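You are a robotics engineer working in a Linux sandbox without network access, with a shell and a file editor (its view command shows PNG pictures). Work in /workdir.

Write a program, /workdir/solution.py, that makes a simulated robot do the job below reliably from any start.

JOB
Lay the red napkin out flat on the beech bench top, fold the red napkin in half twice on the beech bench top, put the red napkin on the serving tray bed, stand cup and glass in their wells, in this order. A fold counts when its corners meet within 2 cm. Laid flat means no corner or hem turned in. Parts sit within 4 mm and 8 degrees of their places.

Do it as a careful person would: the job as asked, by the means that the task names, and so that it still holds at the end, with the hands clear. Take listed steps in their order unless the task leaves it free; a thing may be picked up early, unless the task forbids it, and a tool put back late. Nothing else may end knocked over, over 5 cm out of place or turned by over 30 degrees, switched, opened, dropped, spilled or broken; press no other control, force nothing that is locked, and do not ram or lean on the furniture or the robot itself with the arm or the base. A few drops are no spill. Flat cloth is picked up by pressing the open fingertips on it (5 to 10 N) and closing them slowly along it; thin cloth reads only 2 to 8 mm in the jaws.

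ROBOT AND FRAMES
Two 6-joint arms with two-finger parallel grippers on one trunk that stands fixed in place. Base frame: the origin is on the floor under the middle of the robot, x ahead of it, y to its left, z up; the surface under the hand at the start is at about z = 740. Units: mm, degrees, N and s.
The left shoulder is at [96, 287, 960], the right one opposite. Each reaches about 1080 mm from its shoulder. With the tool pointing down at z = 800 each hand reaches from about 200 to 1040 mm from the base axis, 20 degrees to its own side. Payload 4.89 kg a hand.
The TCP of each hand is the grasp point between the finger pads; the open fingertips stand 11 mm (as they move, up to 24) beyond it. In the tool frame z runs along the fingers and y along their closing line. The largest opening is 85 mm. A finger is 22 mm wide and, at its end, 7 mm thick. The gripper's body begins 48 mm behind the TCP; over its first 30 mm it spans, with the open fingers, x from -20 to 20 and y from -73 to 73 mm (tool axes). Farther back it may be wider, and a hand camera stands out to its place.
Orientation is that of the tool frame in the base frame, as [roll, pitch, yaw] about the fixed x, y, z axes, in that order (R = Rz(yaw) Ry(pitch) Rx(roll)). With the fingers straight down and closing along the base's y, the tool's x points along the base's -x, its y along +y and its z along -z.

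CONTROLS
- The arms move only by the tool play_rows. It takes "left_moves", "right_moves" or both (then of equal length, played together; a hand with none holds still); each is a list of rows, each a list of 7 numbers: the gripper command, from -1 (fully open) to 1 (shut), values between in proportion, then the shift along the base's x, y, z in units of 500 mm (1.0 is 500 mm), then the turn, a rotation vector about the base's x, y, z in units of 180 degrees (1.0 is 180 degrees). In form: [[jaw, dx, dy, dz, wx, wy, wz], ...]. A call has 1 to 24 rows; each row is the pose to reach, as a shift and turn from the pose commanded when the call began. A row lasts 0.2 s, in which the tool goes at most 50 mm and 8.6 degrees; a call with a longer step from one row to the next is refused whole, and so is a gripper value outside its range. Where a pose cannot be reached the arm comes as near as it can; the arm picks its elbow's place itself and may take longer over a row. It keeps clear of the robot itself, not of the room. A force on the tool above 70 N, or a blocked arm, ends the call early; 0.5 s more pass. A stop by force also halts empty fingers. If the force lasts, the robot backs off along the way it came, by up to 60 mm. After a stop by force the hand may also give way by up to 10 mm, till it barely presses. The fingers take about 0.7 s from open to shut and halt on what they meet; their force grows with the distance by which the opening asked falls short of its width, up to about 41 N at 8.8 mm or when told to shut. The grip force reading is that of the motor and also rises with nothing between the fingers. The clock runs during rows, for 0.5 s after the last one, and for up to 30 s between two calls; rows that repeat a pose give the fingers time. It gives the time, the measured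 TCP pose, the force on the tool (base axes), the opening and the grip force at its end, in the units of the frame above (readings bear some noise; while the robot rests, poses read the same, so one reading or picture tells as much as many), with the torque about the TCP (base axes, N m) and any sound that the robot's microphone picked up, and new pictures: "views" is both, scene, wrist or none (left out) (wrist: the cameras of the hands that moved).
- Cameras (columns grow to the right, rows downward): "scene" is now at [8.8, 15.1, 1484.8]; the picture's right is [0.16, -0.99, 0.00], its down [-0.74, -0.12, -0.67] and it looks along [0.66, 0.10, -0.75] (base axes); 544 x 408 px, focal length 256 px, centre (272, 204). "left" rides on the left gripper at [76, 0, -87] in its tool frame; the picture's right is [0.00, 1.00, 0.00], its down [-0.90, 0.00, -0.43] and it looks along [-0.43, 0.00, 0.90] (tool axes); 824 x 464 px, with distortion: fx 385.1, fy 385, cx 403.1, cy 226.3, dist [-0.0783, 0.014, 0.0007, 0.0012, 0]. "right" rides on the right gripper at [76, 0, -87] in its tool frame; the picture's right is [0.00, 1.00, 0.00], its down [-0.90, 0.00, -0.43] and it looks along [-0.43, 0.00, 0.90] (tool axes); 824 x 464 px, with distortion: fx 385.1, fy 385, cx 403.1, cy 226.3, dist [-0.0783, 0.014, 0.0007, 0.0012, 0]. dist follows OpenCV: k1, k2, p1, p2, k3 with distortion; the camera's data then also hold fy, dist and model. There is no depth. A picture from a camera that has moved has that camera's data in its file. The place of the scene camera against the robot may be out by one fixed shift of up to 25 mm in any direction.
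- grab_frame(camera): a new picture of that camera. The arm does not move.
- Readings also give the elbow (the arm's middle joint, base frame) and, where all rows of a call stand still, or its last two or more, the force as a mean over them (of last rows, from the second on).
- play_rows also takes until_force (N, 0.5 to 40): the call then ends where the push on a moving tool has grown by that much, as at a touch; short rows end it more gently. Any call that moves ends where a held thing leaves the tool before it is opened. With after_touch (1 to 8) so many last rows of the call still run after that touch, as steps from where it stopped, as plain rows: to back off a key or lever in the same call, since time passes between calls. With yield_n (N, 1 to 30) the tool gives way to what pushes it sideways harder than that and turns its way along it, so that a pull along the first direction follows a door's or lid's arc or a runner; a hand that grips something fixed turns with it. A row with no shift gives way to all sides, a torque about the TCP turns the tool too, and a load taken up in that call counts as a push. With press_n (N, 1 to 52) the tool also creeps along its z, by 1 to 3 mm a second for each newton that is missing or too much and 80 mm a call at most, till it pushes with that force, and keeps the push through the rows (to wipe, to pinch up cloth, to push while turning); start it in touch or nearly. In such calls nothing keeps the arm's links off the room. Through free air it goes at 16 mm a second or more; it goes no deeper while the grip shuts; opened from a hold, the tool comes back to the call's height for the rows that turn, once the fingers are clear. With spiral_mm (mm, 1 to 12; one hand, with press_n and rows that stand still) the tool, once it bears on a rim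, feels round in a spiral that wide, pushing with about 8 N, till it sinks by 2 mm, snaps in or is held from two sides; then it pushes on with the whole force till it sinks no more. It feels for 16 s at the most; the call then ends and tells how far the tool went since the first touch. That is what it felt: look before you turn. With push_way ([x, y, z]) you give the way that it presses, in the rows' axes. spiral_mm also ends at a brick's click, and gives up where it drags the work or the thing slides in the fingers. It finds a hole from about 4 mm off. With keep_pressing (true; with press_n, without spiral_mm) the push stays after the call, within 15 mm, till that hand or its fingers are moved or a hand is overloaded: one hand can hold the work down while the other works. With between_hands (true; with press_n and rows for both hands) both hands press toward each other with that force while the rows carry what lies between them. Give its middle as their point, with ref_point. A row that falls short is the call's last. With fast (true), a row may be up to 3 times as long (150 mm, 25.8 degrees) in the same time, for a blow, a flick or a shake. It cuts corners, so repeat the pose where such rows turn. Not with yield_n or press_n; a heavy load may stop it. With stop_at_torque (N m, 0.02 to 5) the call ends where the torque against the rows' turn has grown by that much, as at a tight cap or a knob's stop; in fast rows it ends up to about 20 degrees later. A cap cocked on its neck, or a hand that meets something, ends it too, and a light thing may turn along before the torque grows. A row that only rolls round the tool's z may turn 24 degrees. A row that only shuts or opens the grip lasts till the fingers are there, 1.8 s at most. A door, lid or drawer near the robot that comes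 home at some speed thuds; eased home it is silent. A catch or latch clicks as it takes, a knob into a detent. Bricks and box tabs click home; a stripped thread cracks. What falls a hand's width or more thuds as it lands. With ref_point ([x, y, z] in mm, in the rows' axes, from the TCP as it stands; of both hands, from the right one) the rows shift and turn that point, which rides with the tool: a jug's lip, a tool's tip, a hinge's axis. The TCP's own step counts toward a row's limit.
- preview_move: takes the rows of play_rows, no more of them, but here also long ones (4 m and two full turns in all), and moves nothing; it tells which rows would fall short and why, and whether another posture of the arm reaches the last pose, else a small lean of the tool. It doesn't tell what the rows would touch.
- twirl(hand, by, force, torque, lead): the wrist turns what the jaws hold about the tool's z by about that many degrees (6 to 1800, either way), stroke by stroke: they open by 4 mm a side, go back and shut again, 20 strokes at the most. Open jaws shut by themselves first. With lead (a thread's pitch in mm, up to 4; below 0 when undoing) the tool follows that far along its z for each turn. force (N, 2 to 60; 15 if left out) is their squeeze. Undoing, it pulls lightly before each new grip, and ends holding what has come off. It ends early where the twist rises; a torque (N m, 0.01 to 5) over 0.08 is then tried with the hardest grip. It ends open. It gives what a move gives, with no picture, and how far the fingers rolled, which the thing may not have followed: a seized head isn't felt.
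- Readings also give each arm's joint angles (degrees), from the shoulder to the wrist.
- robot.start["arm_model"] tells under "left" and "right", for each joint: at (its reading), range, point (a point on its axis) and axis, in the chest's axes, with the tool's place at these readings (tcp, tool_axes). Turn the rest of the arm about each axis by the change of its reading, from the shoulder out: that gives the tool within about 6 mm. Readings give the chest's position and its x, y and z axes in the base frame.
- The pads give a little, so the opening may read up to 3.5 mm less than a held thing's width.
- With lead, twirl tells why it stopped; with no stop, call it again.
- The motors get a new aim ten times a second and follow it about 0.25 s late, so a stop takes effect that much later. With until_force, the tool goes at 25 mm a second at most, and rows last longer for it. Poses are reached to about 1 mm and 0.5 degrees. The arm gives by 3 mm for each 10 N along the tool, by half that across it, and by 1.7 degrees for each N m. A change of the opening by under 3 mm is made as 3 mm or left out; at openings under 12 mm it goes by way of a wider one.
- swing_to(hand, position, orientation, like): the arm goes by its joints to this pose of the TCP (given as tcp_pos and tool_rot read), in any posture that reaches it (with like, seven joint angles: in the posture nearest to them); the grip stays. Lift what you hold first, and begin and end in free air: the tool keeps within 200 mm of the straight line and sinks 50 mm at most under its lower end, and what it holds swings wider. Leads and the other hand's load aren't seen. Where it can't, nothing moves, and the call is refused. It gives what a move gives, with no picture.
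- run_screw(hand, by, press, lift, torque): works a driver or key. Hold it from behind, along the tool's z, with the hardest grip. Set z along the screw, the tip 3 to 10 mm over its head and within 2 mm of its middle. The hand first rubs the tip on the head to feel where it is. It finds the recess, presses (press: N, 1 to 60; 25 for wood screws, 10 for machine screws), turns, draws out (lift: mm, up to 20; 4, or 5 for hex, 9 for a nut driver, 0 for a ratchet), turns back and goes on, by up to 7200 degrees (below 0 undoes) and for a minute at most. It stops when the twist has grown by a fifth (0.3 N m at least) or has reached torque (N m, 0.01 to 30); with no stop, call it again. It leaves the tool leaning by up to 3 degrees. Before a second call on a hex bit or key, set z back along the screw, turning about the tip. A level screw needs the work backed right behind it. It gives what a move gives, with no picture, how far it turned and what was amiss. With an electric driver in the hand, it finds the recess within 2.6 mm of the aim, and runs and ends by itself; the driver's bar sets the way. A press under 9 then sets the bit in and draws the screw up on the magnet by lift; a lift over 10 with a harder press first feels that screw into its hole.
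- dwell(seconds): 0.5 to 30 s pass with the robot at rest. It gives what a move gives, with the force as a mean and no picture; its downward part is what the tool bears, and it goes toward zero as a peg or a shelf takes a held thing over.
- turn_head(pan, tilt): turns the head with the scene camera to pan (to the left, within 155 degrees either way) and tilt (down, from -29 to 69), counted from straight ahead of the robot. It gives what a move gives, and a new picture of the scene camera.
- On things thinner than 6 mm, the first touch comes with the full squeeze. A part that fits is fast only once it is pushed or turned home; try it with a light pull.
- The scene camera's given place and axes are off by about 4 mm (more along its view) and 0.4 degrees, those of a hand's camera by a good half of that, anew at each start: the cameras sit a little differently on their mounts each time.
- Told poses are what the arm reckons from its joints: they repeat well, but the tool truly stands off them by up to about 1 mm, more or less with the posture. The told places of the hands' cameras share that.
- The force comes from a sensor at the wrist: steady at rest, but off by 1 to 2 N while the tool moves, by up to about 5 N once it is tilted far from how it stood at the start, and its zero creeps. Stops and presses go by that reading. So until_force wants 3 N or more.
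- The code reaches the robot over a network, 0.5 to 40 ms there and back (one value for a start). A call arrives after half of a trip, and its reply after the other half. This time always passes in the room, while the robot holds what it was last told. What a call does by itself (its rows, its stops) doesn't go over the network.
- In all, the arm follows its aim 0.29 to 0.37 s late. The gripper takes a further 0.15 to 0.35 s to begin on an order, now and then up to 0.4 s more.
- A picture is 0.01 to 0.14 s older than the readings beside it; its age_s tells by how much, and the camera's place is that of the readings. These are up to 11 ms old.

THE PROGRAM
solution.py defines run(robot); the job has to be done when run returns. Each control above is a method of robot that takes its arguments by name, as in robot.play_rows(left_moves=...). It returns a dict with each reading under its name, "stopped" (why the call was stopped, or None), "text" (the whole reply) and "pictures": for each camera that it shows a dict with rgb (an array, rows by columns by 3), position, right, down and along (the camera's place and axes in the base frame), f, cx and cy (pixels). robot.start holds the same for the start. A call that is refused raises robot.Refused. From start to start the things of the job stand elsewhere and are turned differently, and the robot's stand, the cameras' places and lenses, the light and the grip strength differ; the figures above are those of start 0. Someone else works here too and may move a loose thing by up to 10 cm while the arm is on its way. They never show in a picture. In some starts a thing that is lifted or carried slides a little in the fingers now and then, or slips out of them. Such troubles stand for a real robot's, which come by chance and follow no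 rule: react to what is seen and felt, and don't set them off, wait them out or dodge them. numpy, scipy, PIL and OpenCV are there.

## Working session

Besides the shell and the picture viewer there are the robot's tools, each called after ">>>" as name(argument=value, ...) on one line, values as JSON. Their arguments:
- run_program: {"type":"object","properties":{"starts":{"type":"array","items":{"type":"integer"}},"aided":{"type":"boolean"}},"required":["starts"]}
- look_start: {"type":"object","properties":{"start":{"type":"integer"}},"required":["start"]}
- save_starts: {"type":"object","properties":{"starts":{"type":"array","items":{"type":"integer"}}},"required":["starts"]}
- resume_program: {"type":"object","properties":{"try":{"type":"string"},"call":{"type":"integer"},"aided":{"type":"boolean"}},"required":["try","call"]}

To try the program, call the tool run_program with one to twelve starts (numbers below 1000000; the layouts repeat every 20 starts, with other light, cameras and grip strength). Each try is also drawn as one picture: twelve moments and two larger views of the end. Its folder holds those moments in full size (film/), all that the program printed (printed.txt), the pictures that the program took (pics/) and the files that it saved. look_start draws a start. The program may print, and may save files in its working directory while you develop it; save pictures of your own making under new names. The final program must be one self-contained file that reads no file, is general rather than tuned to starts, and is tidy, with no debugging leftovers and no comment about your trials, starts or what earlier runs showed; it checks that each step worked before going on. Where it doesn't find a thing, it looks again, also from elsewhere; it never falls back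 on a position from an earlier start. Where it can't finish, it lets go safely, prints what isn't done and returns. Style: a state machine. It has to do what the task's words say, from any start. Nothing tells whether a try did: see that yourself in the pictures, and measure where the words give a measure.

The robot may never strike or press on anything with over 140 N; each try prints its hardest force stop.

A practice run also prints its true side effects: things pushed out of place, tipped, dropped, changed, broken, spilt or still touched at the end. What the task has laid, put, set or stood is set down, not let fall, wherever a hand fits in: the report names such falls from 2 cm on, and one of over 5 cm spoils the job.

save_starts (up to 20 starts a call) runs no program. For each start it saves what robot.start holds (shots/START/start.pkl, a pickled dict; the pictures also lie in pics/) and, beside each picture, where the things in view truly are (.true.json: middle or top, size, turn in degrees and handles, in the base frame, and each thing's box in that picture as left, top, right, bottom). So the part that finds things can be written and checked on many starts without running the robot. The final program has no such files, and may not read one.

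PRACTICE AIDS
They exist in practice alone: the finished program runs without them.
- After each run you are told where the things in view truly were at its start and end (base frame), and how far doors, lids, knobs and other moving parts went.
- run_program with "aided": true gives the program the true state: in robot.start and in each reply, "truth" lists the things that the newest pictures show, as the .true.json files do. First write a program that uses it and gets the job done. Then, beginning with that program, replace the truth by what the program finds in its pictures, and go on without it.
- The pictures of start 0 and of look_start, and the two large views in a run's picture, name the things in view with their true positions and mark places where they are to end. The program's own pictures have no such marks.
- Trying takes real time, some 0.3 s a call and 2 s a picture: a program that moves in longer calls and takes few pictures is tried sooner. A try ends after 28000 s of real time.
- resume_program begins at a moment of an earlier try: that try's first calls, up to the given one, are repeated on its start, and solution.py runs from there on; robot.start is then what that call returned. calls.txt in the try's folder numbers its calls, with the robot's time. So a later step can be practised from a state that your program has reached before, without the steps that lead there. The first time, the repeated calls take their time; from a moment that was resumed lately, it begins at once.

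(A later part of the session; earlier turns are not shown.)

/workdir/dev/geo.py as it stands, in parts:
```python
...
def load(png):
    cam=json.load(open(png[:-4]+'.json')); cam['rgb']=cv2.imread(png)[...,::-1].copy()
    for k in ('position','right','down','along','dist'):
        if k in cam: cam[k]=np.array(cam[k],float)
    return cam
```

```bash
cd /workdir; cat src/b_vision.py
```

```text
# ------------------------------------------------------------------ pictures and maps

# Mixtures of the logarithms of red, green and blue; all but the first ignore the light's strength.
GREY, TAN, WARM, ORANGE, RED = np.float32([[0.3, 0.4, 0.3], [1, -1, 0], [1, 0, -1], [0, 1, -1], [1, -2, 1]])


class Grid:
    """A level raster over the bench; rows run along x and columns along y."""

    def __init__(self, low, high, cell):
        self.low, self.cell = np.asarray(low, float), cell
        self.shape = tuple(np.ceil((np.asarray(high) - self.low) / cell).astype(int))

    @classmethod
    def around(cls, xy, half, cell):
        return cls(np.asarray(xy[:2]) - half, np.asarray(xy[:2]) + half, cell)

    def xy(self, index):
        return self.low + np.asarray(index, float) * self.cell

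    def points(self):
        return self.xy(np.moveaxis(np.indices(self.shape), 0, -1))

    def sample(self, image, xy, outside=0.0):
        index = np.moveaxis((np.asarray(xy) - self.low) / self.cell, -1, 0)
        return ndimage.map_coordinates(image, index.reshape(2, -1), np.float32, order=1,
                                       cval=outside).reshape(index.shape[1:])

    def blur(self, image, mm):
        return cv2.GaussianBlur(image.astype(np.float32), (0, 0), mm / self.cell)

    def spread(self, image, mask, mm):
        """The local mean of the image over the mask, carried on to where the mask is not."""
        shrink = max(1.0, mm / self.cell / 3)
        small = [cv2.resize(np.float32(part), None, fx=1 / shrink, fy=1 / shrink, interpolation=cv2.INTER_AREA)
                 for part in (image * mask, mask)]
        total, share = [ndimage.gaussian_filter(part, mm / self.cell / shrink) + 1e-3 * part.mean()
                        for part in small]
        return cv2.resize(total / (share + 1e-12), self.shape[::-1])

    def peak(self, image):
        return self.xy(np.unravel_index(np.argmax(image), self.shape))

    def morph(self, mask, operation, mm):
        size = 2 * max(1, round(mm / self.cell)) + 1
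        disc = cv2.getStructuringElement(cv2.MORPH_ELLIPSE, (size, size))
        return cv2.morphologyEx(mask.astype(np.uint8), operation, disc) > 0

    def depth(self, mask, border=True):
        """How far each cell of the mask lies from what is not in it."""
        padded = np.pad(mask, 1, constant_values=not border).astype(np.uint8)
        return cv2.distanceTransform(padded, cv2.DIST_L2, 5)[1:-1, 1:-1] * self.cell

    def outline(self, mask):
        contours = cv2.findContours(mask.astype(np.uint8), cv2.RETR_EXTERNAL, cv2.CHAIN_APPROX_NONE)[0]
        return self.xy(max(contours, key=cv2.contourArea)[:, 0, ::-1])

    def area(self, mask):
        return float(mask.sum() * self.cell ** 2)


class Picture:
    """A hand camera's picture, with the parts that show the robot itself marked as hidden."""

    def __init__(self, data, mounting=np.zeros(4)):
        self.rgb = np.asarray(data["rgb"], np.float32)
        self.axes = np.array([data["right"], data["down"], data["along"]], float)
        self.origin = data["position"] + mounting[:2] @ self.axes[:2]
        self.axes = cv2.Rodrigues(np.array([mounting[3], -mounting[2], 0.0]))[0] @ self.axes
        self.focus = np.array([data["f"], data.get("fy", data["f"])])
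        self.centre = np.array([data["cx"], data["cy"]], float)
        self.lens = data.get("dist", [0.0] * 5)
        self.clear = np.ones(self.rgb.shape[:2], np.uint8)

    def project(self, points):
        seen = (points - self.origin) @ self.axes.T
        x, y = np.moveaxis(np.clip(seen[..., :2] / np.maximum(seen[..., 2:], 1.0), -1.6, 1.6), -1, 0)
        k1, k2, p1, p2, k3 = self.lens
        r2 = x * x + y * y
        gain = 1 + r2 * (k1 + r2 * (k2 + r2 * k3))
        bent = np.stack([x * gain + 2 * p1 * x * y + p2 * (r2 + 2 * x * x),
                         y * gain + p1 * (r2 + 2 * y * y) + 2 * p2 * x * y], -1)
        return bent * self.focus + self.centre

    def hide_fingers(self, gap):
        height, width = self.clear.shape
        inner, top = 1.75 * gap - 14, 258 + 0.2 * gap
        for side in (-1, 1):
            shape = [(inner, top), (inner + 65, top), (inner + 140, top + 75), (inner + 340, height),
                     (inner, height)]
            cv2.fillPoly(self.clear, [np.int32([(self.centre[0] + side * u, v) for u, v in shape])], 0)

    def hide_arm(self, arm):
        for centre, radius in zip(*arm.spheres()):
            distance = (centre - self.origin) @ self.axes[2]
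            if distance > 0.6 * norm(centre - self.origin):
                size = self.focus[0] * (radius + 12) * norm(centre - self.origin) / distance ** 2
                cv2.circle(self.clear, tuple(self.project(centre).astype(int).tolist()), int(size), 0, -1)

    def on_plane(self, xy, height):
        """The colours at these points of a level plane, and a weight that is 0 where they are unseen."""
        points = np.dstack([xy, np.full(xy.shape[:2], BENCH_Z + height)])
        pixels = self.project(points).astype(np.float32)
        colours = cv2.remap(self.rgb, pixels, None, cv2.INTER_LINEAR, borderMode=cv2.BORDER_REPLICATE)
        room = cv2.distanceTransform(np.pad(self.clear, 1), cv2.DIST_L2, 3)[1:-1, 1:-1]
        room = np.clip(cv2.remap(room, pixels, None, cv2.INTER_LINEAR) - 2, 0, 30) / 30
        return colours, room * (300 / np.linalg.norm(points - self.origin, axis=-1)) ** 3


class Map:
    """Pictures laid onto one level plane, as logarithms of their colours."""

    def __init__(self, pictures, grid, height):
        views = [picture.on_plane(grid.points(), height) for picture in pictures]
        self.views = [(np.log(colours + 6), weight ** 3) for colours, weight in views if weight.any()]
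        self.total = sum((weight for _, weight in self.views), np.zeros(grid.shape))
        self.grid, self.seen = grid, self.total > 0

    def blend(self, feature):
        """A feature, worked out for each picture alone and averaged in favour of the nearest."""
        parts = (feature(logs, weight > 0) * weight for logs, weight in self.views)
        return sum(parts, np.zeros(self.grid.shape)) / np.where(self.seen, self.total, 1.0)

    def mix(self, amounts):
        return self.blend(lambda logs, seen: logs @ amounts)

    def contrast(self, mm):
        """Brightness against that of the surroundings."""
        return self.blend(lambda logs, seen: logs @ GREY - self.grid.spread(logs @ GREY, seen, mm))

    def dark_lines(self):
        size = 2 * round(4 / self.grid.cell) + 1
        return self.blend(lambda logs, seen: ndimage.black_tophat(logs @ GREY, size))


# ------------------------------------------------------------------ bench, tray, cup and glass

class Bench:
    """The bench top: the rectangle ahead of the robot over which the tan colour lasts."""

    def __init__(self, pictures):
        grid = Grid((160, -760), (1320, 1100), 4.0)
        view = Map(pictures, grid, 0.0)
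        xs, ys = grid.points()[:, 0, 0], grid.points()[0, :, 1]
        tan = view.mix(TAN) * (view.mix(RED) < 0.25)

        def ends(places, band, inside):
            middle = np.searchsorted(places, inside)
            for way in (-1, 1):
                part = band[middle::way]
                drop = np.argmax(np.r_[np.median(part[:-5] - part[5:], axis=1) > 0.07, True])
                yield places[middle] + way * grid.cell * (drop + 3.5)

        near, far = ends(xs, (tan + 0.25 * view.mix(GREY))[:, (ys > -280) & (ys < 680)], 740)
        right, left = ends(ys, tan[(xs > near + 20) & (xs < near + 600)].T, 100)
        self.low, self.high = np.array([near, right]), np.array([far, left])
        if np.any(self.high - self.low < (500, 900)):
            raise Setback("the bench top was not made out")

    def depth(self, xy):
        return np.minimum(xy - self.low, self.high - xy).min(-1)

    def grid(self, cell):
        return Grid(self.low, self.high, cell)


class Tray:
    """The serving tray; its first axis points from the bed to the wells."""
    HALF, HEIGHT, FLOOR, BED = np.array([165.0, 125.0]), 14.0, 6.0, (-42.0, 0.0)
    BED_HALF, LABELS = 115.0, ((84.0, 58.0), (84.0, -58.0))

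    def __init__(self, centre, yaw):
        self.centre, self.yaw = np.array(centre, float), yaw
        self.axes = np.array([heading(yaw), heading(yaw + 90)])

    def at(self, local):
        return self.centre + np.asarray(local) @ self.axes

    def distance(self, xy):
        beyond = np.abs((xy - self.centre) @ self.axes.T) - self.HALF
        return np.linalg.norm(np.maximum(beyond, 0), axis=-1) + np.minimum(beyond.max(-1), 0)

    @classmethod
    def find(cls, pictures, bench):
        """Fits a rectangle that is darker inside along all its border, with lettering at one end."""
        grid = bench.grid(4.0)
        view = Map(pictures, grid, cls.HEIGHT)
        slopes = np.float32([view.blend(lambda logs, seen: np.gradient(logs @ GREY, axis=k)) for k in (0, 1)])
        slopes /= np.hypot(np.hypot(*slopes), 0.1)
        lettering = grid.blur(np.clip(view.contrast(5), 0, 0.4), 8)
        stencil, guesses = Grid.around((0, 0), 222, 4.0).points() + 2, []
        for yaw in range(0, 180, 2):
            distance = cls((0, 0), yaw).distance(stencil)
            border = np.exp(-(distance / 5) ** 2)
            score = sum(cv2.filter2D(slope, -1, np.float32(normal * border / border.sum() / grid.cell),
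                                     borderType=cv2.BORDER_CONSTANT)
                        for slope, normal in zip(slopes, np.gradient(distance)))
            for tray in (cls(grid.peak(score), yaw), cls(grid.peak(score), yaw + 180)):
                guesses.append((score.max() + 2 * grid.sample(lettering, tray.at(cls.LABELS)).min(), tray))
        score, tray = max(guesses, key=lambda guess: guess[0])
        log('  tray score', round(score, 2), max(g[0] for g in guesses if abs(wrap(g[1].yaw - tray.yaw)) > 20).round(2))  #dev
        if score < 0.3:
            raise Setback("the tray was not found")
        return tray


def trace_circle(grid, image, radius, near, within, gain=None, strict=True):
    """The centre of the circle along which the image, or the given function of its outward slope,
    is greatest; None if too little of it is round."""
    rays = heading(np.arange(0, 360, 5.0)).T
    radii = radius + np.arange(-4, 4.1, 0.25)

    def response(centres, radii):
        points = centres[..., None, None, :] + rays[:, None] * radii[:, None]
        if gain is None:
            return grid.sample(image, points)
        outward = rays[:, None] * 0.75
        return gain(grid.sample(image, points + outward) - grid.sample(image, points - outward))

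    centres = Grid.around(near, within, 1.0).points().reshape(-1, 2)
    scores = np.sqrt(np.maximum(response(centres, np.array([radius])), 0)).mean((1, 2))
    centre = centres[np.argmax(scores)]
    found = radii[np.argmax(response(centre, radii), axis=1)]
    terms = np.c_[rays, np.ones(len(rays))]
    fit = optimize.least_squares(lambda q: terms @ q - found, [0, 0, radius], loss="cauchy", f_scale=0.4)
    log('  circle', radius, fit.x.round(2), 'round', np.mean(np.abs(fit.fun) < 0.9).round(2))  #dev
    if np.mean(np.abs(fit.fun) < 0.9) > (0.55 if strict else 0.35) and abs(fit.x[2] - radius) < (2 if strict else 4):
        return centre + fit.x[:2]
    return None


class Vessel:
    """The cup or the glass: its rim, its well in the tray and where it was seen last."""

    def __init__(self, name, radius, height, well, well_radius):
        self.name, self.radius, self.height = name, radius, height
        self.well, self.well_radius = well, well_radius
        self.xy, self.handle, self.floor = None, None, 0.0
        self.parked = self.served = False

    def trace_well(self, picture, near):
        grid = Grid.around(near, 65, 0.5)
        grey = grid.blur(Map([picture], grid, Tray.HEIGHT).mix(GREY), 0.5)
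        return trace_circle(grid, grey, self.well_radius, near, 28, lambda slope: slope)


class Cup(Vessel):
    def __init__(self):
        super().__init__("cup", 28.0, 55.0, (119.0, 58.0), 19.2)

    def search(self, pictures, grid, allowed):
        orange = grid.blur(np.minimum(Map(pictures, grid, 0.8 * self.height).mix(ORANGE), 1.0), 16)
        orange = (orange - np.median(orange)) * allowed
        return grid.peak(orange) if orange.max() > 0.15 else None

    def trace(self, picture, near, strict=True):
        grid = Grid.around(near, 80, 0.5)
        view = Map([picture], grid, self.floor + self.height)
        tints = [grid.blur(view.mix(amounts), 0.5) for amounts in (TAN, ORANGE)]
        orange = np.minimum(np.hypot(*[tint - np.median(tint[view.seen]) for tint in tints]), 0.35)
        centre = trace_circle(grid, orange, self.radius, near, 27, lambda slope: -slope, strict)
        if strict and centre is not None:
            angles = np.arange(0, 360, 3.0)
            spokes = centre + heading(angles).T[:, None] * np.arange(32, 44)[:, None]
            self.handle = angles[np.argmax(grid.sample(orange, spokes).mean(1))]
        return centre


class Glass(Vessel):
    def __init__(self):
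        super().__init__("glass", 24.3, 76.0, (119.0, -58.0), 23.5)

    def search(self, pictures, grid, allowed):
        """A dark ring that is dark in each of its eighths."""
        lines = grid.blur(np.minimum(Map(pictures, grid, self.height).dark_lines(), 0.5), 1.5)
        stencil = Grid.around((0, 0), 20.5 * grid.cell, grid.cell).points() + grid.cell / 2
        ring = np.abs(np.linalg.norm(stencil, axis=-1) - self.radius) < 1.5
        eighth = np.floor(np.arctan2(stencil[..., 1], stencil[..., 0]) * 4 / np.pi) % 8
        arcs = [np.float32(ring & (eighth == k)) for k in range(8)]
        score = np.sort([cv2.filter2D(lines, -1, arc / arc.sum()) for arc in arcs], axis=0)[1] * allowed
        log('  glass score', score.max().round(3), (score * (np.linalg.norm(grid.points() - grid.peak(score), axis=-1) > 60)).max().round(3))  #dev
        return grid.peak(score) if score.max() > 0.07 else None

    def trace(self, picture, near, strict=True):
        grid = Grid.around(near, 65, 0.5)
        lines = grid.blur(Map([picture], grid, self.floor + self.height).dark_lines(), 0.7)
        return trace_circle(grid, lines, self.radius, near, 27, strict=strict)


# ------------------------------------------------------------------ the napkin

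class Cloth:
    """The napkin's outline: what is red, with the white stripes that adjoin it."""

    def __init__(self, pictures, bench, grid, height=2.0):
        self.grid = grid
        view = Map(pictures, grid, height)
        self.on_bench = bench.depth(grid.points()) > 3
        self.seen = view.seen & self.on_bench
        self.red = view.mix(RED) > 0.45
        mask = grid.morph(view.blend(self.likeness) > 0.5, cv2.MORPH_CLOSE, 2) & self.seen
        mask = grid.morph(ndimage.binary_fill_holes(mask), cv2.MORPH_OPEN, 1)
        labels, count = ndimage.label(mask)
        reds = ndimage.sum(self.red, labels, range(1, count + 1))
        if not count or reds.max() * grid.cell ** 2 < 1500:
            raise Setback("the napkin is not in view")
        self.mask = labels == 1 + np.argmax(reds)
        self.area, self.outline = grid.area(self.mask), grid.outline(self.mask)
        self.centre = grid.points()[self.mask].mean(0)

    def likeness(self, logs, seen):
        """0 on the ground and 1 on the cloth."""
        grid, seen = self.grid, seen & self.on_bench
        red = grid.morph((logs @ RED > 0.45) & seen, cv2.MORPH_OPEN, 3)
        if not red.any():
            return np.zeros(grid.shape)
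        away = grid.depth(~red, border=False)
        ground = seen & (away > 18)
        ground &= ~grid.morph(logs @ ORANGE > np.median(logs[ground] @ ORANGE) + 0.25, cv2.MORPH_DILATE, 5)
        base = grid.spread(logs @ RED, ground, 25)
        reddish = (logs @ RED - base) / np.maximum(grid.spread(logs @ RED, red, 15) - base, 0.5)
        pale = (grid.spread(logs @ WARM, ground, 25) - logs @ WARM) / 0.36
        bright = (logs[..., 2] - grid.spread(logs[..., 2], red, 15)) / 0.8
        on_dark = grid.spread(logs[..., 1], ground, 25) < grid.spread(logs[..., 1], red, 15) + 0.35
        white = np.where(on_dark, bright - 0.15, np.minimum(pale, bright))
        return (np.clip(1.25 * reddish - 0.125, 0, 1) + np.clip(1.25 * white - 0.125, 0, 1)) * (away < 20)

    def unseen_edge(self):
        """The points of the outline beyond which the napkin may go on out of view."""
        blind = self.grid.morph(self.on_bench & ~self.seen, cv2.MORPH_DILATE, 5)
        return self.outline[self.grid.sample(np.float32(blind), self.outline, outside=1.0) > 0.5]

    def outward(self, xy, radius=40.0):
        """The direction in which the cloth ends at this point of its outline."""
        points = self.grid.points()[self.mask]
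        return unit(xy - points[np.linalg.norm(points - xy, axis=1) < radius].mean(0))

    def border(self, xy, inward):
        """Where the line through xy in this direction first meets the cloth, as the mean over a finger's width."""
        line = xy + np.arange(-250, 250, 0.5)[:, None] * inward
        lines = line + np.arange(-10, 11, 2.5)[:, None, None] * left_of(inward)
        inside = self.grid.sample(np.float32(self.mask), lines) > 0.5
        firsts = inside.argmax(1)[inside.any(1)]
        return line[int(np.median(firsts))] if len(firsts) else xy

    def corner(self, near, first, second):
        """The corner near this point from which the cloth spreads in these two directions."""
        side = self.border(near + 45 * first, second)
        end = self.border(side + 25 * second, first)
        return end + second * ((self.border(end + 22 * first, second) - end) @ second)

    def flap(self):
        """The tips to either side of the outline's deepest notch, the nearer one first; None without a notch."""
        hull = cv2.convexHull(np.float32(self.outline))
        depths = [cv2.pointPolygonTest(hull, point.tolist(), True) for point in self.outline]
        notch, tips = self.outline[np.argmax(depths)], cv2.approxPolyDP(hull, 9, True)[:, 0].astype(float)
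        ends = min(zip(tips, np.roll(tips, 1, 0)), key=lambda e: abs((notch - e[0]) @ left_of(unit(e[1] - e[0]))))
        return sorted(ends, key=lambda tip: norm(tip - notch)) if max(depths) > 15 else None

    def has_moved_in(self, picture):
        """Whether this picture's red matches the napkin's clearly better some way off than in place."""
        view = Map([picture], self.grid, 2.0)
        seen = view.seen & self.on_bench
        now = np.float32(np.where(view.mix(RED) > 0.45, 1, -1) * seen)
        reach = int(110 / self.grid.cell)
        before = np.pad(np.float32(np.where(self.red & self.mask, 1, -1)), reach, constant_values=-1)
        agreement = cv2.matchTemplate(before, now, cv2.TM_CCORR) * self.grid.cell ** 2 / 2
        near = int(6 / self.grid.cell)
        in_place = agreement[reach - near:reach + near + 1, reach - near:reach + near + 1].max()
        log('  gain', round(agreement.max() - in_place), 'wrong', round(self.grid.area(seen) / 2 - in_place))  #dev
        return agreement.max() - in_place > 1500


class Quad:
    """An outline taken as four sides; side k runs anticlockwise from corner k to the next."""

    def __init__(self, cloth):
        outline = cloth.outline
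        if cv2.contourArea(np.float32(outline), oriented=True) < 0:
            outline = outline[::-1]
        yaw = cv2.minAreaRect(np.float32(outline))[2]
        ends = [np.argmax(outline @ heading(yaw + 45 + 90 * k)) for k in range(4)]
        self.tips = outline[ends]
        self.edges = [outline[(a + np.arange((b - a) % len(outline) + 1)) % len(outline)]
                      for a, b in zip(ends, np.roll(ends, -1))]
        self.corners = np.array([self.meeting(k) for k in range(4)])
        self.bluntness = cdist(self.corners, outline).min(1)
        self.sides = np.linalg.norm(np.roll(self.corners, -1, 0) - self.corners, axis=1)
        self.diagonals = np.linalg.norm(self.corners[:2] - self.corners[2:], axis=1)
        middles = [edge[len(edge) // 7:len(edge) - len(edge) // 7] for edge in self.edges]
        self.dents = np.array([((edge - self.corners[k]) @ left_of(self.along(k))).max()
                               for k, edge in enumerate(middles)])
        self.area, self.centre = cloth.area, self.corners.mean(0)

    def meeting(self, k):
        """Where the sides would meet if they ran on straight to this corner."""
        normals, offsets = [], []
        for edge in (self.edges[k - 1], self.edges[k]):
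            distance = np.linalg.norm(edge - self.tips[k], axis=1)
            points = edge[(distance > 12) & (distance < 70)]
            if len(points) < 10:
                return self.tips[k]
            line = cv2.fitLine(np.float32(points), cv2.DIST_FAIR, 0, 0.01, 0.01).ravel()
            normals.append(left_of(line[:2]))
            offsets.append(normals[-1] @ line[2:])
        return np.linalg.solve(normals, offsets) if abs(np.linalg.det(normals)) > 0.4 else self.tips[k]

    def corner(self, k):
        return self.corners[k % 4]

    def along(self, k):
        return unit(self.corner(k + 1) - self.corner(k))

    def on_side(self, k, share=0.5):
        """The outline's point across from this share of the way along a side."""
        aim = self.corner(k) + share * (self.corner(k + 1) - self.corner(k))
        edge, inward = self.edges[k % 4] - aim, left_of(self.along(k))
        near = np.argsort(np.abs(edge @ self.along(k)))[:15]
        return aim + inward * np.median(edge[near] @ inward)
```

```bash
cd /workdir; cat src/a_motion.py; cat dev/st.py dev/q.py dev/ed.py dev/fb.py dev/tv.py src/x_go.py; ls; ls runs | tail -30
```

```text
import collections
import contextlib
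import itertools

import cv2
import numpy as np
from scipy import ndimage, optimize
from scipy.spatial.distance import cdist
from scipy.spatial.transform import Rotation

HANDS = ("left", "right")
SIDE = {"left": 1, "right": -1}
BENCH_Z = 740.0
TIP = 24.0          # from the TCP to the ends of the shut fingers
OPEN = 85.0
NAPKIN = 350.0      # the length of its hems
HOVER = 60.0        # from where the fingers come down on cloth
UP = np.array([0.0, 0.0, 1.0])


class Setback(Exception):
    """A step did not work; the state machine looks again and decides anew."""


class Missed(Setback):
    """A pinch came up empty and has been opened again."""


# ------------------------------------------------------------------ geometry

def unit(v):
    v = np.asarray(v, float)
    return v / max(np.linalg.norm(v), 1e-9)


def norm(v):
    return float(np.linalg.norm(v))


def bearing(v):
    return float(np.degrees(np.arctan2(v[1], v[0])))


def heading(degrees):
    return np.array([np.cos(np.radians(degrees)), np.sin(np.radians(degrees))])


def left_of(v):
    return np.array([-v[1], v[0]])


def wrap(degrees, period=360.0):
    return (degrees + period / 2) % period - period / 2


def other(hand):
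    return HANDS[hand == "left"]


def pose(xy, height, yaw, lean=(0.0, 0.0)):
    """A hand's pose: where the shut fingertips are (height over the bench), the way its
    camera faces (the jaws close across it), and the degrees the fingertips swing along x and y."""
    return np.array([xy[0], xy[1], BENCH_Z + height, yaw, lean[0], lean[1]], float)


def shifted(p, xy=(0.0, 0.0), up=0.0):
    return p + [xy[0], xy[1], up, 0, 0, 0]


def at_height(p, height):
    return shifted(p, up=BENCH_Z + height - p[2])


def height_of(p):
    return p[2] - BENCH_Z


def middle_of(poses):
    return np.mean([p[:2] for p in poses.values()], axis=0)


def ways_through(stances):
    """For each hand its poses, from a list of both hands' poses."""
    return {h: [stance[h] for stance in stances] for h in stances[0]}


def turned(v, degrees):
    c, s = heading(degrees)
    return c * v + s * left_of(v)


def tool_axes(p):
    c, s = heading(p[3])
    upright = np.array([[-c, -s, 0.0], [-s, c, 0.0], [0.0, 0.0, -1.0]])
    return cv2.Rodrigues(np.radians([p[5], -p[4], 0.0]))[0] @ upright


# ------------------------------------------------------------------ the arms' shape

class Arm:
    """Where the links of one arm stand for a pose of its hand."""
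    UPPER, FORE, OFFSET, WRIST, TOOL = 425.0, 392.0, 134.0, 100.0, 242.0
    SILL_Z, SILL_DEPTH = 960.0, 65.0
    walls = np.array([np.inf, np.inf])      # behind the bench and to its left, once it has been seen

    def __init__(self, hand, p):
        self.side, self.p, self.axes = SIDE[hand], p, tool_axes(p)
        self.base = self.base_of(hand)
        z = self.axes[:, 2]
        self.wrist = p[:3] - (TIP + self.TOOL) * z
        out = (self.wrist - self.base)[:2]
        self.azimuth = bearing(out) + self.side * np.degrees(
            np.arcsin(min(1.0, self.OFFSET / norm(out))))
        c, s = heading(self.azimuth)
        self.ahead, self.across = np.array([c, s, 0.0]), np.array([-s, c, 0.0])
        self.knuckle = unit([-z[2] * c, -z[2] * s, z[0] * c + z[1] * s])
        end = self.wrist - self.WRIST * self.knuckle - self.base
        self.span = np.array([end @ self.ahead, end[2]])
        roll = bearing([-self.axes[:, 0] @ self.knuckle, self.axes[:, 1] @ -self.knuckle])
        self.roll = p[3] - self.azimuth + wrap(roll - p[3] + self.azimuth)

    @staticmethod
    def base_of(hand):
        return np.array([60.0, 420.0 * SIDE[hand], 960.0])

    def spare_reach(self):
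        return min(self.UPPER + self.FORE - 8 - norm(self.span), self.span[0] - 170)

    def is_reachable(self):
        return self.spare_reach() >= 0 and abs(self.roll) <= 171 and self.clears_walls()

    def is_possible(self):
        """Whether the pose is reachable with the gripper's body and camera well above the bench."""
        x, y, z = self.axes[2]
        lowest = min(80 * x - 125 * z - 20 * abs(y) - 32, -80 * z - 52 * abs(y) - 20)
        return height_of(self.p) + lowest > 16 and self.is_reachable()

    def clears_walls(self):
        if np.all(self.wrist[:2] < self.walls - 330):
            return True
        centres, radii = self.spheres()
        room = self.walls - centres[:, :2] - radii[:, None]
        room[np.abs(centres[:, 2] - self.SILL_Z) < radii + 45, 1] -= self.SILL_DEPTH
        return room.min() > 15

    def spheres(self):
        """Centres and radii of balls that together cover the forearm, wrist, gripper and camera."""
        x, y, z = self.axes.T
        d = min(norm(self.span), self.UPPER + self.FORE)
        rise = bearing(self.span) + np.degrees(np.arccos(np.clip(
            (d * d + self.UPPER ** 2 - self.FORE ** 2) / (2 * d * self.UPPER), -1, 1)))
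        c, s = heading(rise)
        elbow = self.base + self.UPPER * (c * self.ahead + s * UP)
        inward = -self.side * self.across
        end = self.base + self.span[0] * self.ahead + self.span[1] * UP
        joint, tip = end + self.OFFSET * inward, self.p[:3]
        rods = [(elbow, elbow + 150 * inward, 60, 4), (elbow, end, 46, 10),
                (end - 25 * inward, joint, 44, 5), (joint - 25 * self.knuckle, self.wrist, 44, 4),
                (self.wrist - 25 * z, tip - 115 * z, 44, 6),
                (tip - 80 * z - 52 * y, tip - 80 * z + 52 * y, 24, 4),
                (tip - 40 * z - 35 * y, tip - 40 * z + 35 * y, 18, 3),
                (tip - 125 * z + 80 * x - 20 * y, tip - 125 * z + 80 * x + 20 * y, 32, 2)]
        centres = [a + (b - a) * np.linspace(0, 1, n)[:, None] for a, b, _, n in rods]
        return np.vstack(centres), np.concatenate([[r] * n for _, _, r, n in rods])


def clearance(left, right):
    (a, ra), (b, rb) = Arm("left", left).spheres(), Arm("right", right).spheres()
    return float((cdist(a, b) - ra[:, None] - rb).min())


def room_beside(hand, p, poses):
    """The clearance between the arms with this hand at p and the other one where poses has it."""
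    return clearance(**{**poses, hand: p})


def within_reach(hand, p, most=40.0):
    """The pose itself, or with the fingers swung as far as the arm needs to get there and keep off the wall."""
    swings = np.arange(0.0, most + 1, 4.0)[:, None]
    out = p[:2] - Arm.base_of(hand)[:2]
    reaching = p + swings * np.r_[0, 0, 0, 0, unit(out) * np.sign(norm(out) - 500)]
    p = next((q for q in reaching if Arm(hand, q).spare_reach() >= 6), p)
    return next((q for q in p + swings * [0, 0, 0, 0, 0, 1] if Arm(hand, q).clears_walls()), p)


def nearest_yaw(hand, p, period=360.0, prefer=None):
    """The same grip, turned by whole periods so that the wrist stays within its range."""
    middle = Arm(hand, p).azimuth
    yaws = [y for y in p[3] + period * np.arange(-8, 9) if abs(y - middle) <= 162]
    prefer = middle if prefer is None else prefer
    q = p.copy()
    q[3] = min(yaws, key=lambda y: abs(y - prefer)) if yaws else middle + wrap(p[3] - middle)
    return q


def looking_down(xy, height, yaw, back=12.0):
    """The pose that holds the hand's camera at this height over xy, with the fingers swung back out of its view."""
    p = pose(xy, height, yaw, -back * heading(yaw))
    p[:3] -= tool_axes(p) @ [76.0, 0.0, -87.0 - TIP]
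    return p


# ------------------------------------------------------------------ moving

class Hands:
    """Moves both hands along straight legs, after checking reach and the room between the arms."""
    ROOM, TRAVEL_HEIGHT = 15.0, 120.0
    REST = {h: pose((430, 480 * SIDE[h]), 320, 0) for h in HANDS}

    def __init__(self, robot):
        self.robot, self.reading = robot, dict(robot.start)
        self.jaw = {h: min(self.gap(h), OPEN) if self.gap(h) > 12 else 0.0 for h in HANDS}
        self.holding = {h: None for h in HANDS}
        self.mounting = {h: np.zeros(4) for h in HANDS}

    def call(self, control, **arguments):
        try:
            reply = getattr(self.robot, control)(**arguments)
        except self.robot.Refused as refusal:
            raise Setback(f"refused: {refusal}") from None
        self.reading.update(reply)
        return reply

    def gap(self, hand):
        return self.reading[hand + "_finger_gap"]

    def force(self, hand):
        return np.array(self.reading[hand + "_force"], float)

    def pose(self, hand):
        axes = Rotation.from_euler("xyz", self.reading[hand + "_tool_rot"], degrees=True).as_matrix()
        z = axes[:, 2]
        lean = unit(z[:2]) * np.degrees(np.arccos(np.clip(-z[2], -1, 1)))
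        upright = cv2.Rodrigues(np.radians([-lean[1], lean[0], 0.0]))[0] @ axes
        p = np.r_[self.reading[hand + "_tcp_pos"] + TIP * z, bearing(-upright[:, 0]), lean]
        arm = Arm(hand, p)
        p[3] += wrap(arm.roll) - arm.roll
        return p

    def poses(self):
        return {h: self.pose(h) for h in HANDS}

    def picture(self, hand):
        picture = Picture(self.call("grab_frame", camera=hand)["pictures"][hand], self.mounting[hand])
        picture.hide_fingers(self.gap(hand))
        picture.hide_arm(Arm(other(hand), self.pose(other(hand))))
        return picture

    @staticmethod
    def rows(start, ways, step):
        """For each hand the poses, row by row, that lead from start through its waypoints."""
        rows, last = {h: [] for h in ways}, dict(start)
        for goals in zip(*ways.values()):
            changes = {h: goal - last[h] for h, goal in zip(ways, goals)}
            count = int(np.ceil(max(max((norm(c[:3]) + 0.42 * norm(c[4:])) / step,
                                        (abs(c[3]) + norm(c[4:])) / 7.5, 1) for c in changes.values())))
            for h, change in changes.items():
                rows[h] += [last[h] + change * k / count for k in range(1, count + 1)]
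                last[h] = rows[h][-1]
        return rows

    @classmethod
    def is_free(cls, start, ways, step=45.0, test=Arm.is_possible):
        rows = cls.rows(start, ways, step)
        least = min(cls.ROOM, clearance(start["left"], start["right"]) - 1)
        for poses in zip(*rows.values()):
            now = {**start, **dict(zip(rows, poses))}
            if not all(norm(now[h] - start[h]) < 25 or test(Arm(h, now[h])) for h in rows):
                return False
            if clearance(now["left"], now["right"]) < least:
                return False
        return True

    def play(self, rows, gaps, **options):
        """Plays rows of poses and openings; tells whether a touch ended them."""
        total = len(next(iter(rows.values())))
        for first in range(0, total, 24):
            moves = {}
            for h in rows:
                now = self.pose(h)
                axes = tool_axes(now)
                moves[h + "_moves"] = []
                for p, gap in zip(rows[h][first:first + 24], gaps[h][first:first + 24]):
                    goal = tool_axes(p)
                    shift = (p[:3] - TIP * goal[:, 2]) - (now[:3] - TIP * axes[:, 2])
                    turn = Rotation.from_matrix(goal @ axes.T).as_rotvec()
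                    moves[h + "_moves"].append([1 - 2 * gap / OPEN, *shift / 500, *turn / np.pi])
                    self.jaw[h] = gap
            reply = self.call("play_rows", **moves, **options)
            if reply["stopped"] and "until_force" in options:
                return True
            if "left the tool" in str(reply["stopped"]) and not any(self.holding.values()):
                rest = first + np.argmin(sum(cdist([self.pose(h)], rows[h][first:first + 24]) for h in rows))
                return self.play(*[{h: part[h][rest:] for h in rows} for part in (rows, gaps)], **options)
            if reply["stopped"]:
                raise Setback(f"stopped: {reply['stopped']}")
            if any(norm(self.pose(h)[:2] - rows[h][:first + 24][-1][:2]) > 15 for h in rows):
                raise Setback("a hand fell short of its aim")
        return False

    def move(self, ways, step=42.0, gap=None, short=False, **options):
        """Takes each hand named in ways through its list of poses; a short move up or down is always made."""
        start = self.poses()
        if not short and not self.is_free(start, ways):
            log('NOT FREE', start, ways)  #dev
            raise Setback("the way is out of reach or too near the other arm")
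        rows = self.rows(start, ways, step)
        gaps = {h: [self.jaw[h] if gap is None else gap] * len(rows[h]) for h in rows}
        return self.play(rows, gaps, **options)

    def overhead(self, hand, first, last, bend):
        """Up, across and down; with a bend, the arm swings round at its first or its last reach."""
        ends = [at_height(p, max(height_of(p), self.TRAVEL_HEIGHT)) for p in (first, last)]
        if bend is not None:
            base, via = Arm.base_of(hand)[:2], np.mean(ends, axis=0)
            via[:2] = base + norm(ends[bend][:2] - base) * unit(ends[1 - bend][:2] - base)
            ends.insert(1, via)
        return [within_reach(hand, p) for p in ends] + [last]

    def route(self, goals, start=None):
        """The moves that take empty hands to their goals, high over the bench; None if there are none."""
        start = start or self.poses()
        idle = {h: self.REST[h] for h in HANDS if h not in goals and not self.holding[h]}
        rests = {h: self.REST[h] for h in goals}
        singly = [{h: goal} for h, goal in goals.items()]
        orders = [[goals], [{**goals, **idle}], [idle, goals], singly, singly[::-1],
                  [{**rests, **idle}, goals], [rests, *singly], [rests, *singly[::-1]]]
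        for bend, order in itertools.product((None, 0, 1), orders):
            now, moves = dict(start), []
            for stage in filter(None, order):
                moves.append({h: self.overhead(h, now[h], goal, bend) for h, goal in stage.items()})
                if not self.is_free(now, moves[-1]):
                    break
                now.update(stage)
            else:
                return moves
        return None

    def travel(self, goals, gap=OPEN):
        moves = self.route(goals)
        if moves is None:
            log('NO ROUTE', self.poses(), goals)  #dev
            raise Setback("no free way for the hands")
        for ways in moves:
            self.move(ways, step=48.0, gap=gap)

    def grip(self, hands, openings, **options):
        """Runs the jaws through these openings where the hands stand."""
        return self.play({h: [self.pose(h)] * len(openings) for h in hands},
                         {h: list(openings) for h in hands}, **options)
from q import queue
S5=dict(layout=[[382,-346],[1170,850],[686.6,371.6,264]],line=[[609.1,-16.7],[431.1,-16.3]])
def Q(base,*vs): queue([{**base,**v} for v in vs])
S5['mount']=[[-1.9,0.8,0.2,0.3],[0.1,-1.0,0.0,0.1]]
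S5['spine']=[[615,151],[618,-205]]
G5=dict(layout=S5['layout'],mount=S5['mount'],vessels=[[442.4,463.9],[442.5,613.7]],at=[587,-22],limit=600,setbacks=2)
import os,json,shutil
def queue(vs):
    shutil.rmtree('/workdir/dev/q',ignore_errors=True); os.makedirs('/workdir/dev/q'); os.chmod('/workdir/dev/q',0o777)
    for i,v in enumerate(vs): json.dump(v,open(f'/workdir/dev/q/{i:03d}.todo','w'))
import os
os.chdir('/workdir/src')
def sub(f,a,b):
    s=open(f).read(); assert s.count(a)==1,(f,a,s.count(a)); open(f,'w').write(s.replace(a,b))
def cut(f,a,b,new):
    s=open(f).read(); i=s.index(a); j=s.index(b,i) if b else len(s); open(f,'w').write(s[:i]+new+s[j:])
# fb.py run [starts]: corner errors per stage in the strip's own axes (u along, v across, z), relative to L1
import sys,glob,re,numpy as np
from scipy.spatial.distance import pdist
run=sys.argv[1]; TAGS=__import__('os').environ.get('TAGS','down,freed,FOLD2,towgrip,released,SERVED').split(',')
def U(v): return v/np.linalg.norm(v)
for d in sorted(glob.glob(f'/workdir/runs/{run}_start*'),key=lambda d:int(d.split('start')[1])):
    s=d.split('start')[1]
    if len(sys.argv)>2 and s not in sys.argv[2:]: continue
    L=None; quad=None; tow=None
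    for l in open(d+'/log.txt'):
        w=l.split()
        if w[0]=='variant': print('---',s,{k:v for k,v in eval(l[8:]).items() if k not in('limit','setbacks','stop','recall','layout','mount','vessels','at')})
        if w[0]=='SETBACK': print('   !',l[8:90].strip())
        if l.startswith('tow '): tow=float(w[-1])
        if l.startswith('pre-turn'): pre=float(w[-1]); ax=ax@np.array([[np.cos(np.radians(pre)),np.sin(np.radians(pre))],[-np.sin(np.radians(pre)),np.cos(np.radians(pre))]])
        if not l.startswith('T ') or '[[' not in l: continue
        oc=np.array(eval(l[l.index('[['):l.index(']]')+2]),float); tag=w[1]
        if tag=='flat': flat=oc; L=None; first=None; print('  flat t',w[3],'sides',np.linalg.norm(oc[:,:2]-np.roll(oc[:,:2],-1,0),axis=1).round(),'diag',round(np.linalg.norm(oc[0]-oc[2])-np.linalg.norm(oc[1]-oc[3])),'z',oc[:,2]-740,end=' ')
        if tag=='FOLD1':
            f1=oc
            if first is None:
                first=oc; D=np.linalg.norm(oc[:,None]-oc,axis=-1)+999*np.eye(4); mate=D.argmin(1)
                top=[0,1] if mate[0]==3 else [0,3]
                if (oc[top,2]-oc[mate[top],2]).sum()<0: top=list(mate[top])
                print('F1 top-bottom',[(oc[t]-oc[mate[t]]).astype(int).tolist() for t in sorted(top,key=lambda t:oc[t,1])])
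        if tag=='corner':
            near,far=sorted(top,key=lambda t:f1[t,0]); L=[mate[far],far,near,mate[near]]
            al=U((f1[far]+f1[mate[far]]-f1[near]-f1[mate[near]])[:2]); ac=np.array([-al[1],al[0]]); ac*=np.sign(ac[0]); ax=np.array([al,ac]); turned=False
        if tag=='towed':
            c,sn=np.cos(np.radians(tow)),np.sin(np.radians(tow)); ax=ax@np.array([[c,sn],[-sn,c]])
        if tag in TAGS and L is not None:
            o=oc[L[0]]; f=lambda k:'(%3.0f,%3.0f,%3.0f)'%(*(ax@(oc[L[k]]-o)[:2]),oc[L[k],2]-o[2])
            print(f'   {tag:9} z{o[2]-740:3.0f}',f(1),f(2),f(3),'max %.0f xy %.0f'%(pdist(oc).max(),pdist(oc[:,:2]).max()))
# tv.py run tag[,tag] start[:idx] ... -> top-down views at logged moments (works for resumed runs too)
from sn import *
def timed(d):
    ts=[float(l.split()[1]) for l in open(d+'/calls.txt') if 'grab_frame' in l]; fs=sorted(glob.glob(d+'/pics/*.png'))
    return list(zip(ts[::-1],fs[::-1]))[::-1]
run,tags=sys.argv[1:3]; ims=[]; half=float(os.environ.get('HALF',140)); px=int(os.environ.get('PX',380))
for a in sys.argv[3:]:
  for tag in tags.split(','):
    s,idx=(a.split(':')+['0'])[:2]; d=f'/workdir/runs/{run}_start{s}'; M=moments(d,tag)
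    if not M: ims.append(np.zeros((px,px,3),np.uint8)); continue
    t0,t1,oc=M[int(idx)]
    P=[loadpic(f) for t,f in timed(d) if t0<t<=t1+0.05 and 'scene' not in f]
    c=(oc[:,:2].min(0)+oc[:,:2].max(0))/2; z=9. if tag=='SERVED' else 3.
    g=Grid.around(c,330,3.); m=Map(P,g,z); r=g.morph((m.mix(RED)>0.45)&m.seen,cv2.MORPH_CLOSE,8); lab,n=ndimage.label(r); k=1+np.argmax(ndimage.sum(r,lab,range(1,n+1))); c=g.points()[lab==k].mean(0)
    g=Grid.around(c,half,2*half/px); im=colour(P[-1:] if os.environ.get('LAST') else P,g,z)
    for q in oc: cv2.circle(im,tuple(((q[:2]-g.low)/g.cell)[::-1].astype(int).tolist()),2,(255,0,0),-1)
    im=np.ascontiguousarray(im[::-1,::-1][:px,:px]); cv2.putText(im,f'{s}:{tag[-2:]} {cdist(oc,oc).max():.0f}',(3,15),0,0.55,(0,255,0),2); ims.append(im)
n=int(os.environ.get('COLS',4))
while len(ims)%n: ims.append(ims[0]*0)
cv2.imwrite('m.png',np.vstack([np.hstack(ims[i:i+n]) for i in range(0,len(ims),n)]))

def run(robot):
    V.update(variant()); J=Job(robot); low,high,tr=V['layout']
    b=Bench.__new__(Bench); b.low,b.high=np.array(low,float),np.array(high,float); Arm.walls=b.high
    J.layout=Layout(b,Tray(tr[:2],tr[2]),(J.cup,J.glass)); J.calibrated=set(HANDS)
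    for v,xy in zip(J.layout.vessels,V['vessels']): v.xy=np.array(xy,float); v.parked=True
    for h,m in zip(HANDS,V['mount']): J.hands.mounting[h]=np.r_[m[:2],np.radians(m[2:])]
    J.napkin_xy=np.array(V['at'],float); J.picks=1; J.folds=V.get('folds',0); J.strip=J.strip_goal=plan_folds(J.layout)[1]
    if 'cc' in V: J.closed_corner=heading(V['cc'])
    J.run(getattr(J,V.get('from','look_at_napkin')))
__pycache__
build.sh
dev
pics
runs
shots
solution.py
src
src_bak1
src_bak2
src_bak3
src_bak4
start0
095_start5
096_start5
097_start5
098_start2000
098_start2001
098_start2002
098_start2003
098_start2008
098_start2009
098_start2010
098_start2011
098_start2012
098_start2014
098_start2017
098_start2018
099_start1
100_start1
101_start5
102_start2000
102_start2002
102_start2003
102_start2004
102_start2005
102_start2006
102_start2007
102_start2009
102_start2012
102_start2013
102_start2015
102_start2016
```

```bash
cd /workdir/dev; TAGS=down,freed,FOLD2,SERVED python3 fb.py 102; grep -h "^T hang" ../runs/102_start*/log.txt | cut -c1-150; python3 - <<'E'
import json,glob
f=glob.glob('/workdir/shots/0/*.true.json')+glob.glob('/workdir/shots/0/pics/*.true.json')
d=json.load(open(f[0]))
t=d['things'] if isinstance(d,dict) else d
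print([x for x in t if 'napkin' in x['name']])
E
```

```text
--- 2000 {'flat': 6, 'face': 'right', 'lead': 1, 'tin': 24, 'top': 64, 'll': 50}
   ! the glass has moved
   ! the glass is not where it was
  flat t 368.2 sides [329. 343. 353. 335.] diag 25 z [ 1. 25.  1.  8.] F1 top-bottom [[25, 0, -2], [1, -1, 3]]
--- 2002 {'flat': 6, 'pin': 0}
  flat t 211.7 sides [351. 347. 351. 336.] diag 16 z [3. 1. 5. 1.] F1 top-bottom [[-2, 15, 0], [-2, 11, 3]]
   down      z  2 ( 11, -1,  3) (-16,  3, 31) (-20,  5, 29) max 41 xy 31
   FOLD2     z  2 ( 11, -3,  0) (-20,-21,  1) ( -4, -8,  0) max 35 xy 35
   SERVED    z 10 (  8,  2,  2) (-13,-28, -3) (  0, -3,  0) max 36 xy 36
--- 2003 {'flat': 6}
   ! the cup was not found
  flat t 208.6 sides [350. 348. 354. 337.] diag 13 z [1. 4. 1. 1.] F1 top-bottom [[-2, 11, 1], [-1, 9, 0]]
   down      z  3 (  9, -2,  0) (-156,125, 24) ( -5, -2, 34) max 209 xy 208
   freed     z  2 (  9, -1, -1) (-156,126, 25) (  6,-12,  1) max 214 xy 213
   FOLD2     z  2 (  9, -1, -1) (-156,126, 25) (  6,-12,  1) max 214 xy 213
   SERVED    z 10 ( 11,  0, -3) (-136,145, 21) ( 23,  9, -3) max 211 xy 210
--- 2004 {'flat': 6, 'tin': 22, 'top': 60}
  flat t 301.6 sides [353. 348. 354. 343.] diag 11 z [1. 4. 1. 1.] F1 top-bottom [[15, 9, 3], [3, 6, 3]]
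   down      z  2 (  7,  3,  1) (-12,  1, 23) (-12,-10, 35) max 41 xy 23
   freed     z  2 (  7,  4,  1) (-14,-14,  5) ( -5,-22, -1) max 29 xy 29
   ! the napkin's outline was not seen all round
--- 2005 {'flat': 6, 'face': 'right', 'lead': 1, 'tin': 32, 'top': 76}
  flat t 271.0 sides [354. 347. 351. 341.] diag 15 z [13.  2.  2.  1.] F1 top-bottom [[8, 9, 2], [-2, 7, -1]]
   down      z  1 (-10,  6,  1) (-11,  5, 32) (-28,  4, 38) max 48 xy 29
   freed     z  1 (-10,  7,  0) (-12,-11, 17) (-32,-13, 16) max 38 xy 34
   FOLD2     z  1 (-10,  7,  0) ( -9,-13, 13) (-28,-14, 13) max 34 xy 31
--- 2006 {'flat': 6, 'face': 'right', 'lead': 1, 'tin': 32, 'top': 76, 'pin': 0}
  flat t 216.2 sides [355. 348. 354. 346.] diag 18 z [1. 1. 1. 1.] F1 top-bottom [[0, -13, 0], [3, -16, 2]]
--- 2007 {'flat': 6, 'pin': 0, 'tin': 22, 'top': 60}
   ! the glass has moved
   ! the glass is not where it was
  flat t 288.0 sides [351. 350. 353. 337.] diag 8 z [5. 3. 1. 1.] F1 top-bottom [[14, 5, 2], [0, 0, -1]]
   down      z  2 (  0,  0, -1) (-13, 11, 27) (-17,  0, 39) max 43 xy 17
   ! the napkin's outline was not seen all round
   FOLD2     z  1 (  0,  1,  0) ( -4, -3,  2) (  3,-16,  5) max 18 xy 17
--- 2009 {'flat': 6, 'tin': 22, 'top': 60, 'll': 46}
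  flat t 195.6 sides [349. 349. 353. 340.] diag 24 z [10.  5.  1.  1.] F1 top-bottom [[-1, 15, 1], [2, 12, 4]]
   down      z  4 ( 13,  1,  5) (-134, 53,  8) (  6, -0, 29) max 156 xy 156
   freed     z  2 ( 13,  0,  5) (-149, 54,  9) (  6,-16,  2) max 170 xy 170
   FOLD2     z  2 ( 12, -0,  4) (-149, 54,  9) (  5,-17,  2) max 170 xy 170
   SERVED    z 10 (  1, -0,  0) (-144, 62, 11) (  7,-15, -3) max 171 xy 170
--- 2012 {'flat': 6, 'tin': 45, 'top': 85}
  flat t 285.8 sides [355. 353. 352. 341.] diag 21 z [1. 1. 1. 1.] F1 top-bottom [[-16, 18, 4], [-1, 16, 3]]
   down      z  2 ( 17,  0,  4) ( -8,  8, 31) ( -7,  5, 33) max 38 xy 26
   freed     z  2 ( 16, -0,  4) ( -6, -2, 21) ( -4, -5, 20) max 27 xy 21
   FOLD2     z  2 ( 16, -0,  3) ( -3, -5, 11) ( -4, -8,  4) max 22 xy 22
--- 2013 {'flat': 6, 'face': 'right', 'lead': 1, 'tin': 32, 'top': 76}
  flat t 196.0 sides [349. 344. 352. 340.] diag 15 z [1. 7. 1. 1.] F1 top-bottom [[-1, 12, 1], [2, 8, 2]]
   down      z  1 (-11,  1,  0) (-18,  1, 36) (-43, -1, 37) max 56 xy 43
   freed     z  1 (-10,  2,  0) (-11,-15, 26) ( -8,-16,  8) max 32 xy 18
   FOLD2     z  1 (-10,  2,  0) ( -8,-18, 16) ( -6,-17,  0) max 25 xy 20
   SERVED    z  7 ( -8,  0,  0) (-15,-16,  9) ( -7,-12,  1) max 24 xy 22
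--- 2015 {'flat': 6, 'face': 'right', 'lead': 1, 'tin': 32, 'top': 76, 'll': 50}
  flat t 260.5 sides [357. 355. 349. 337.] diag 20 z [4. 2. 1. 1.] F1 top-bottom [[-32, 26, 8], [3, 26, -3]]
  flat t 390.7 sides [335. 354. 345. 356.] diag 25 z [ 1. 12. 16.  9.] --- 2016 {'flat': 6}
  flat t 280.8 sides [348. 348. 356. 344.] diag 15 z [7. 4. 1. 1.] F1 top-bottom [[-2, 9, 0], [-1, 9, 4]]
   down      z  4 (  9, -1,  4) ( -6, 13, 21) (-10, -2, 38) max 39 xy 20
   freed     z  2 (  9,  0, -1) ( -1, -0, 14) ( -4,-16, -1) max 22 xy 21
   ! the napkin's outline was not seen all round
   FOLD2     z  2 (  9,  0, -1) ( -0, -1, 13) ( -3,-15, -1) max 20 xy 20
T hang t 389.6 [[453, -200, 778], [474, 140, 792], [450, 154, 789], [446, -197, 802]] open 0.09 top 964.0 pairs [ 25.2  27.9 354.2]
T hang t 228.6 [[408, 126, 791], [392, 116, 791], [403, -234, 789], [407, -216, 789]] open 0.09 top 965.0 pairs [ 18.4  18.9 360. ]
T hang t 231.2 [[366, 87, 789], [364, 81, 791], [363, -270, 788], [366, -257, 789]] open 0.09 top 966.0 pairs [  6.6  13.4 357. ]
T hang t 319.6 [[402, 123, 794], [401, 117, 790], [399, -236, 793], [416, -222, 804]] open 0.1 top 965.0 pairs [  7.3  24.6 359. ]
T hang t 288.2 [[368, 142, 790], [351, 138, 789], [350, -215, 790], [350, -203, 799]] open 0.09 top 966.0 pairs [ 15.   17.5 357.5]
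T hang t 240.2 [[379, 192, 789], [361, 176, 789], [366, -175, 793], [366, -156, 792]] open 0.11 top 966.0 pairs [ 19.   24.1 367.3]
T hang t 305.4 [[303, 116, 792], [294, 119, 791], [291, -234, 793], [304, -224, 803]] open 0.11 top 966.0 pairs [  9.5  19.2 353. ]
T hang t 213.9 [[314, 131, 793], [287, 121, 793], [298, -230, 787], [298, -212, 789]] open 0.1 top 965.0 pairs [ 18.1  28.8 361.4]
T hang t 302.6 [[345, 89, 787], [347, 74, 789], [357, -279, 802], [357, -261, 794]] open 0.09 top 965.0 pairs [ 15.3  19.7 368.5]
T hang t 214.1 [[315, 147, 795], [305, 142, 792], [317, -210, 789], [314, -197, 790]] open 0.11 top 966.0 pairs [ 11.6  13.4 357.1]
T hang t 278.6 [[304, 175, 789], [277, 145, 788], [293, -204, 808], [287, -176, 775]] open 0.11 top 966.0 pairs [ 40.4  43.7 379.6]
T hang t 407.9 [[291, 173, 789], [311, 154, 799], [305, -199, 792], [275, -186, 789]] open 0.11 top 963.0 pairs [ 29.3  32.8 372.3]
T hang t 298.0 [[418, 129, 790], [411, 119, 790], [407, -233, 788], [410, -221, 788]] open 0.09 top 965.0 pairs [ 12.2  12.4 362.2]
[{'name': 'red napkin', 'centre': [870.0, -134.0, 747.0], 'corners': [[765.0, -39.0, 754.0], [822.0, -251.0, 755.0], [1035.0, -146.0, 745.0], [1031.0, -73.0, 744.0]], 'top_z': 779.0, 'own_corners': [[835.0, -13.0, 741.0], [916.0, -180.0, 755.0], [885.0, -89.0, 754.0], [999.0, -137.0, 749.0]], 'lies_open': 0.36, 'box': [308, 155, 367, 198]}]
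```

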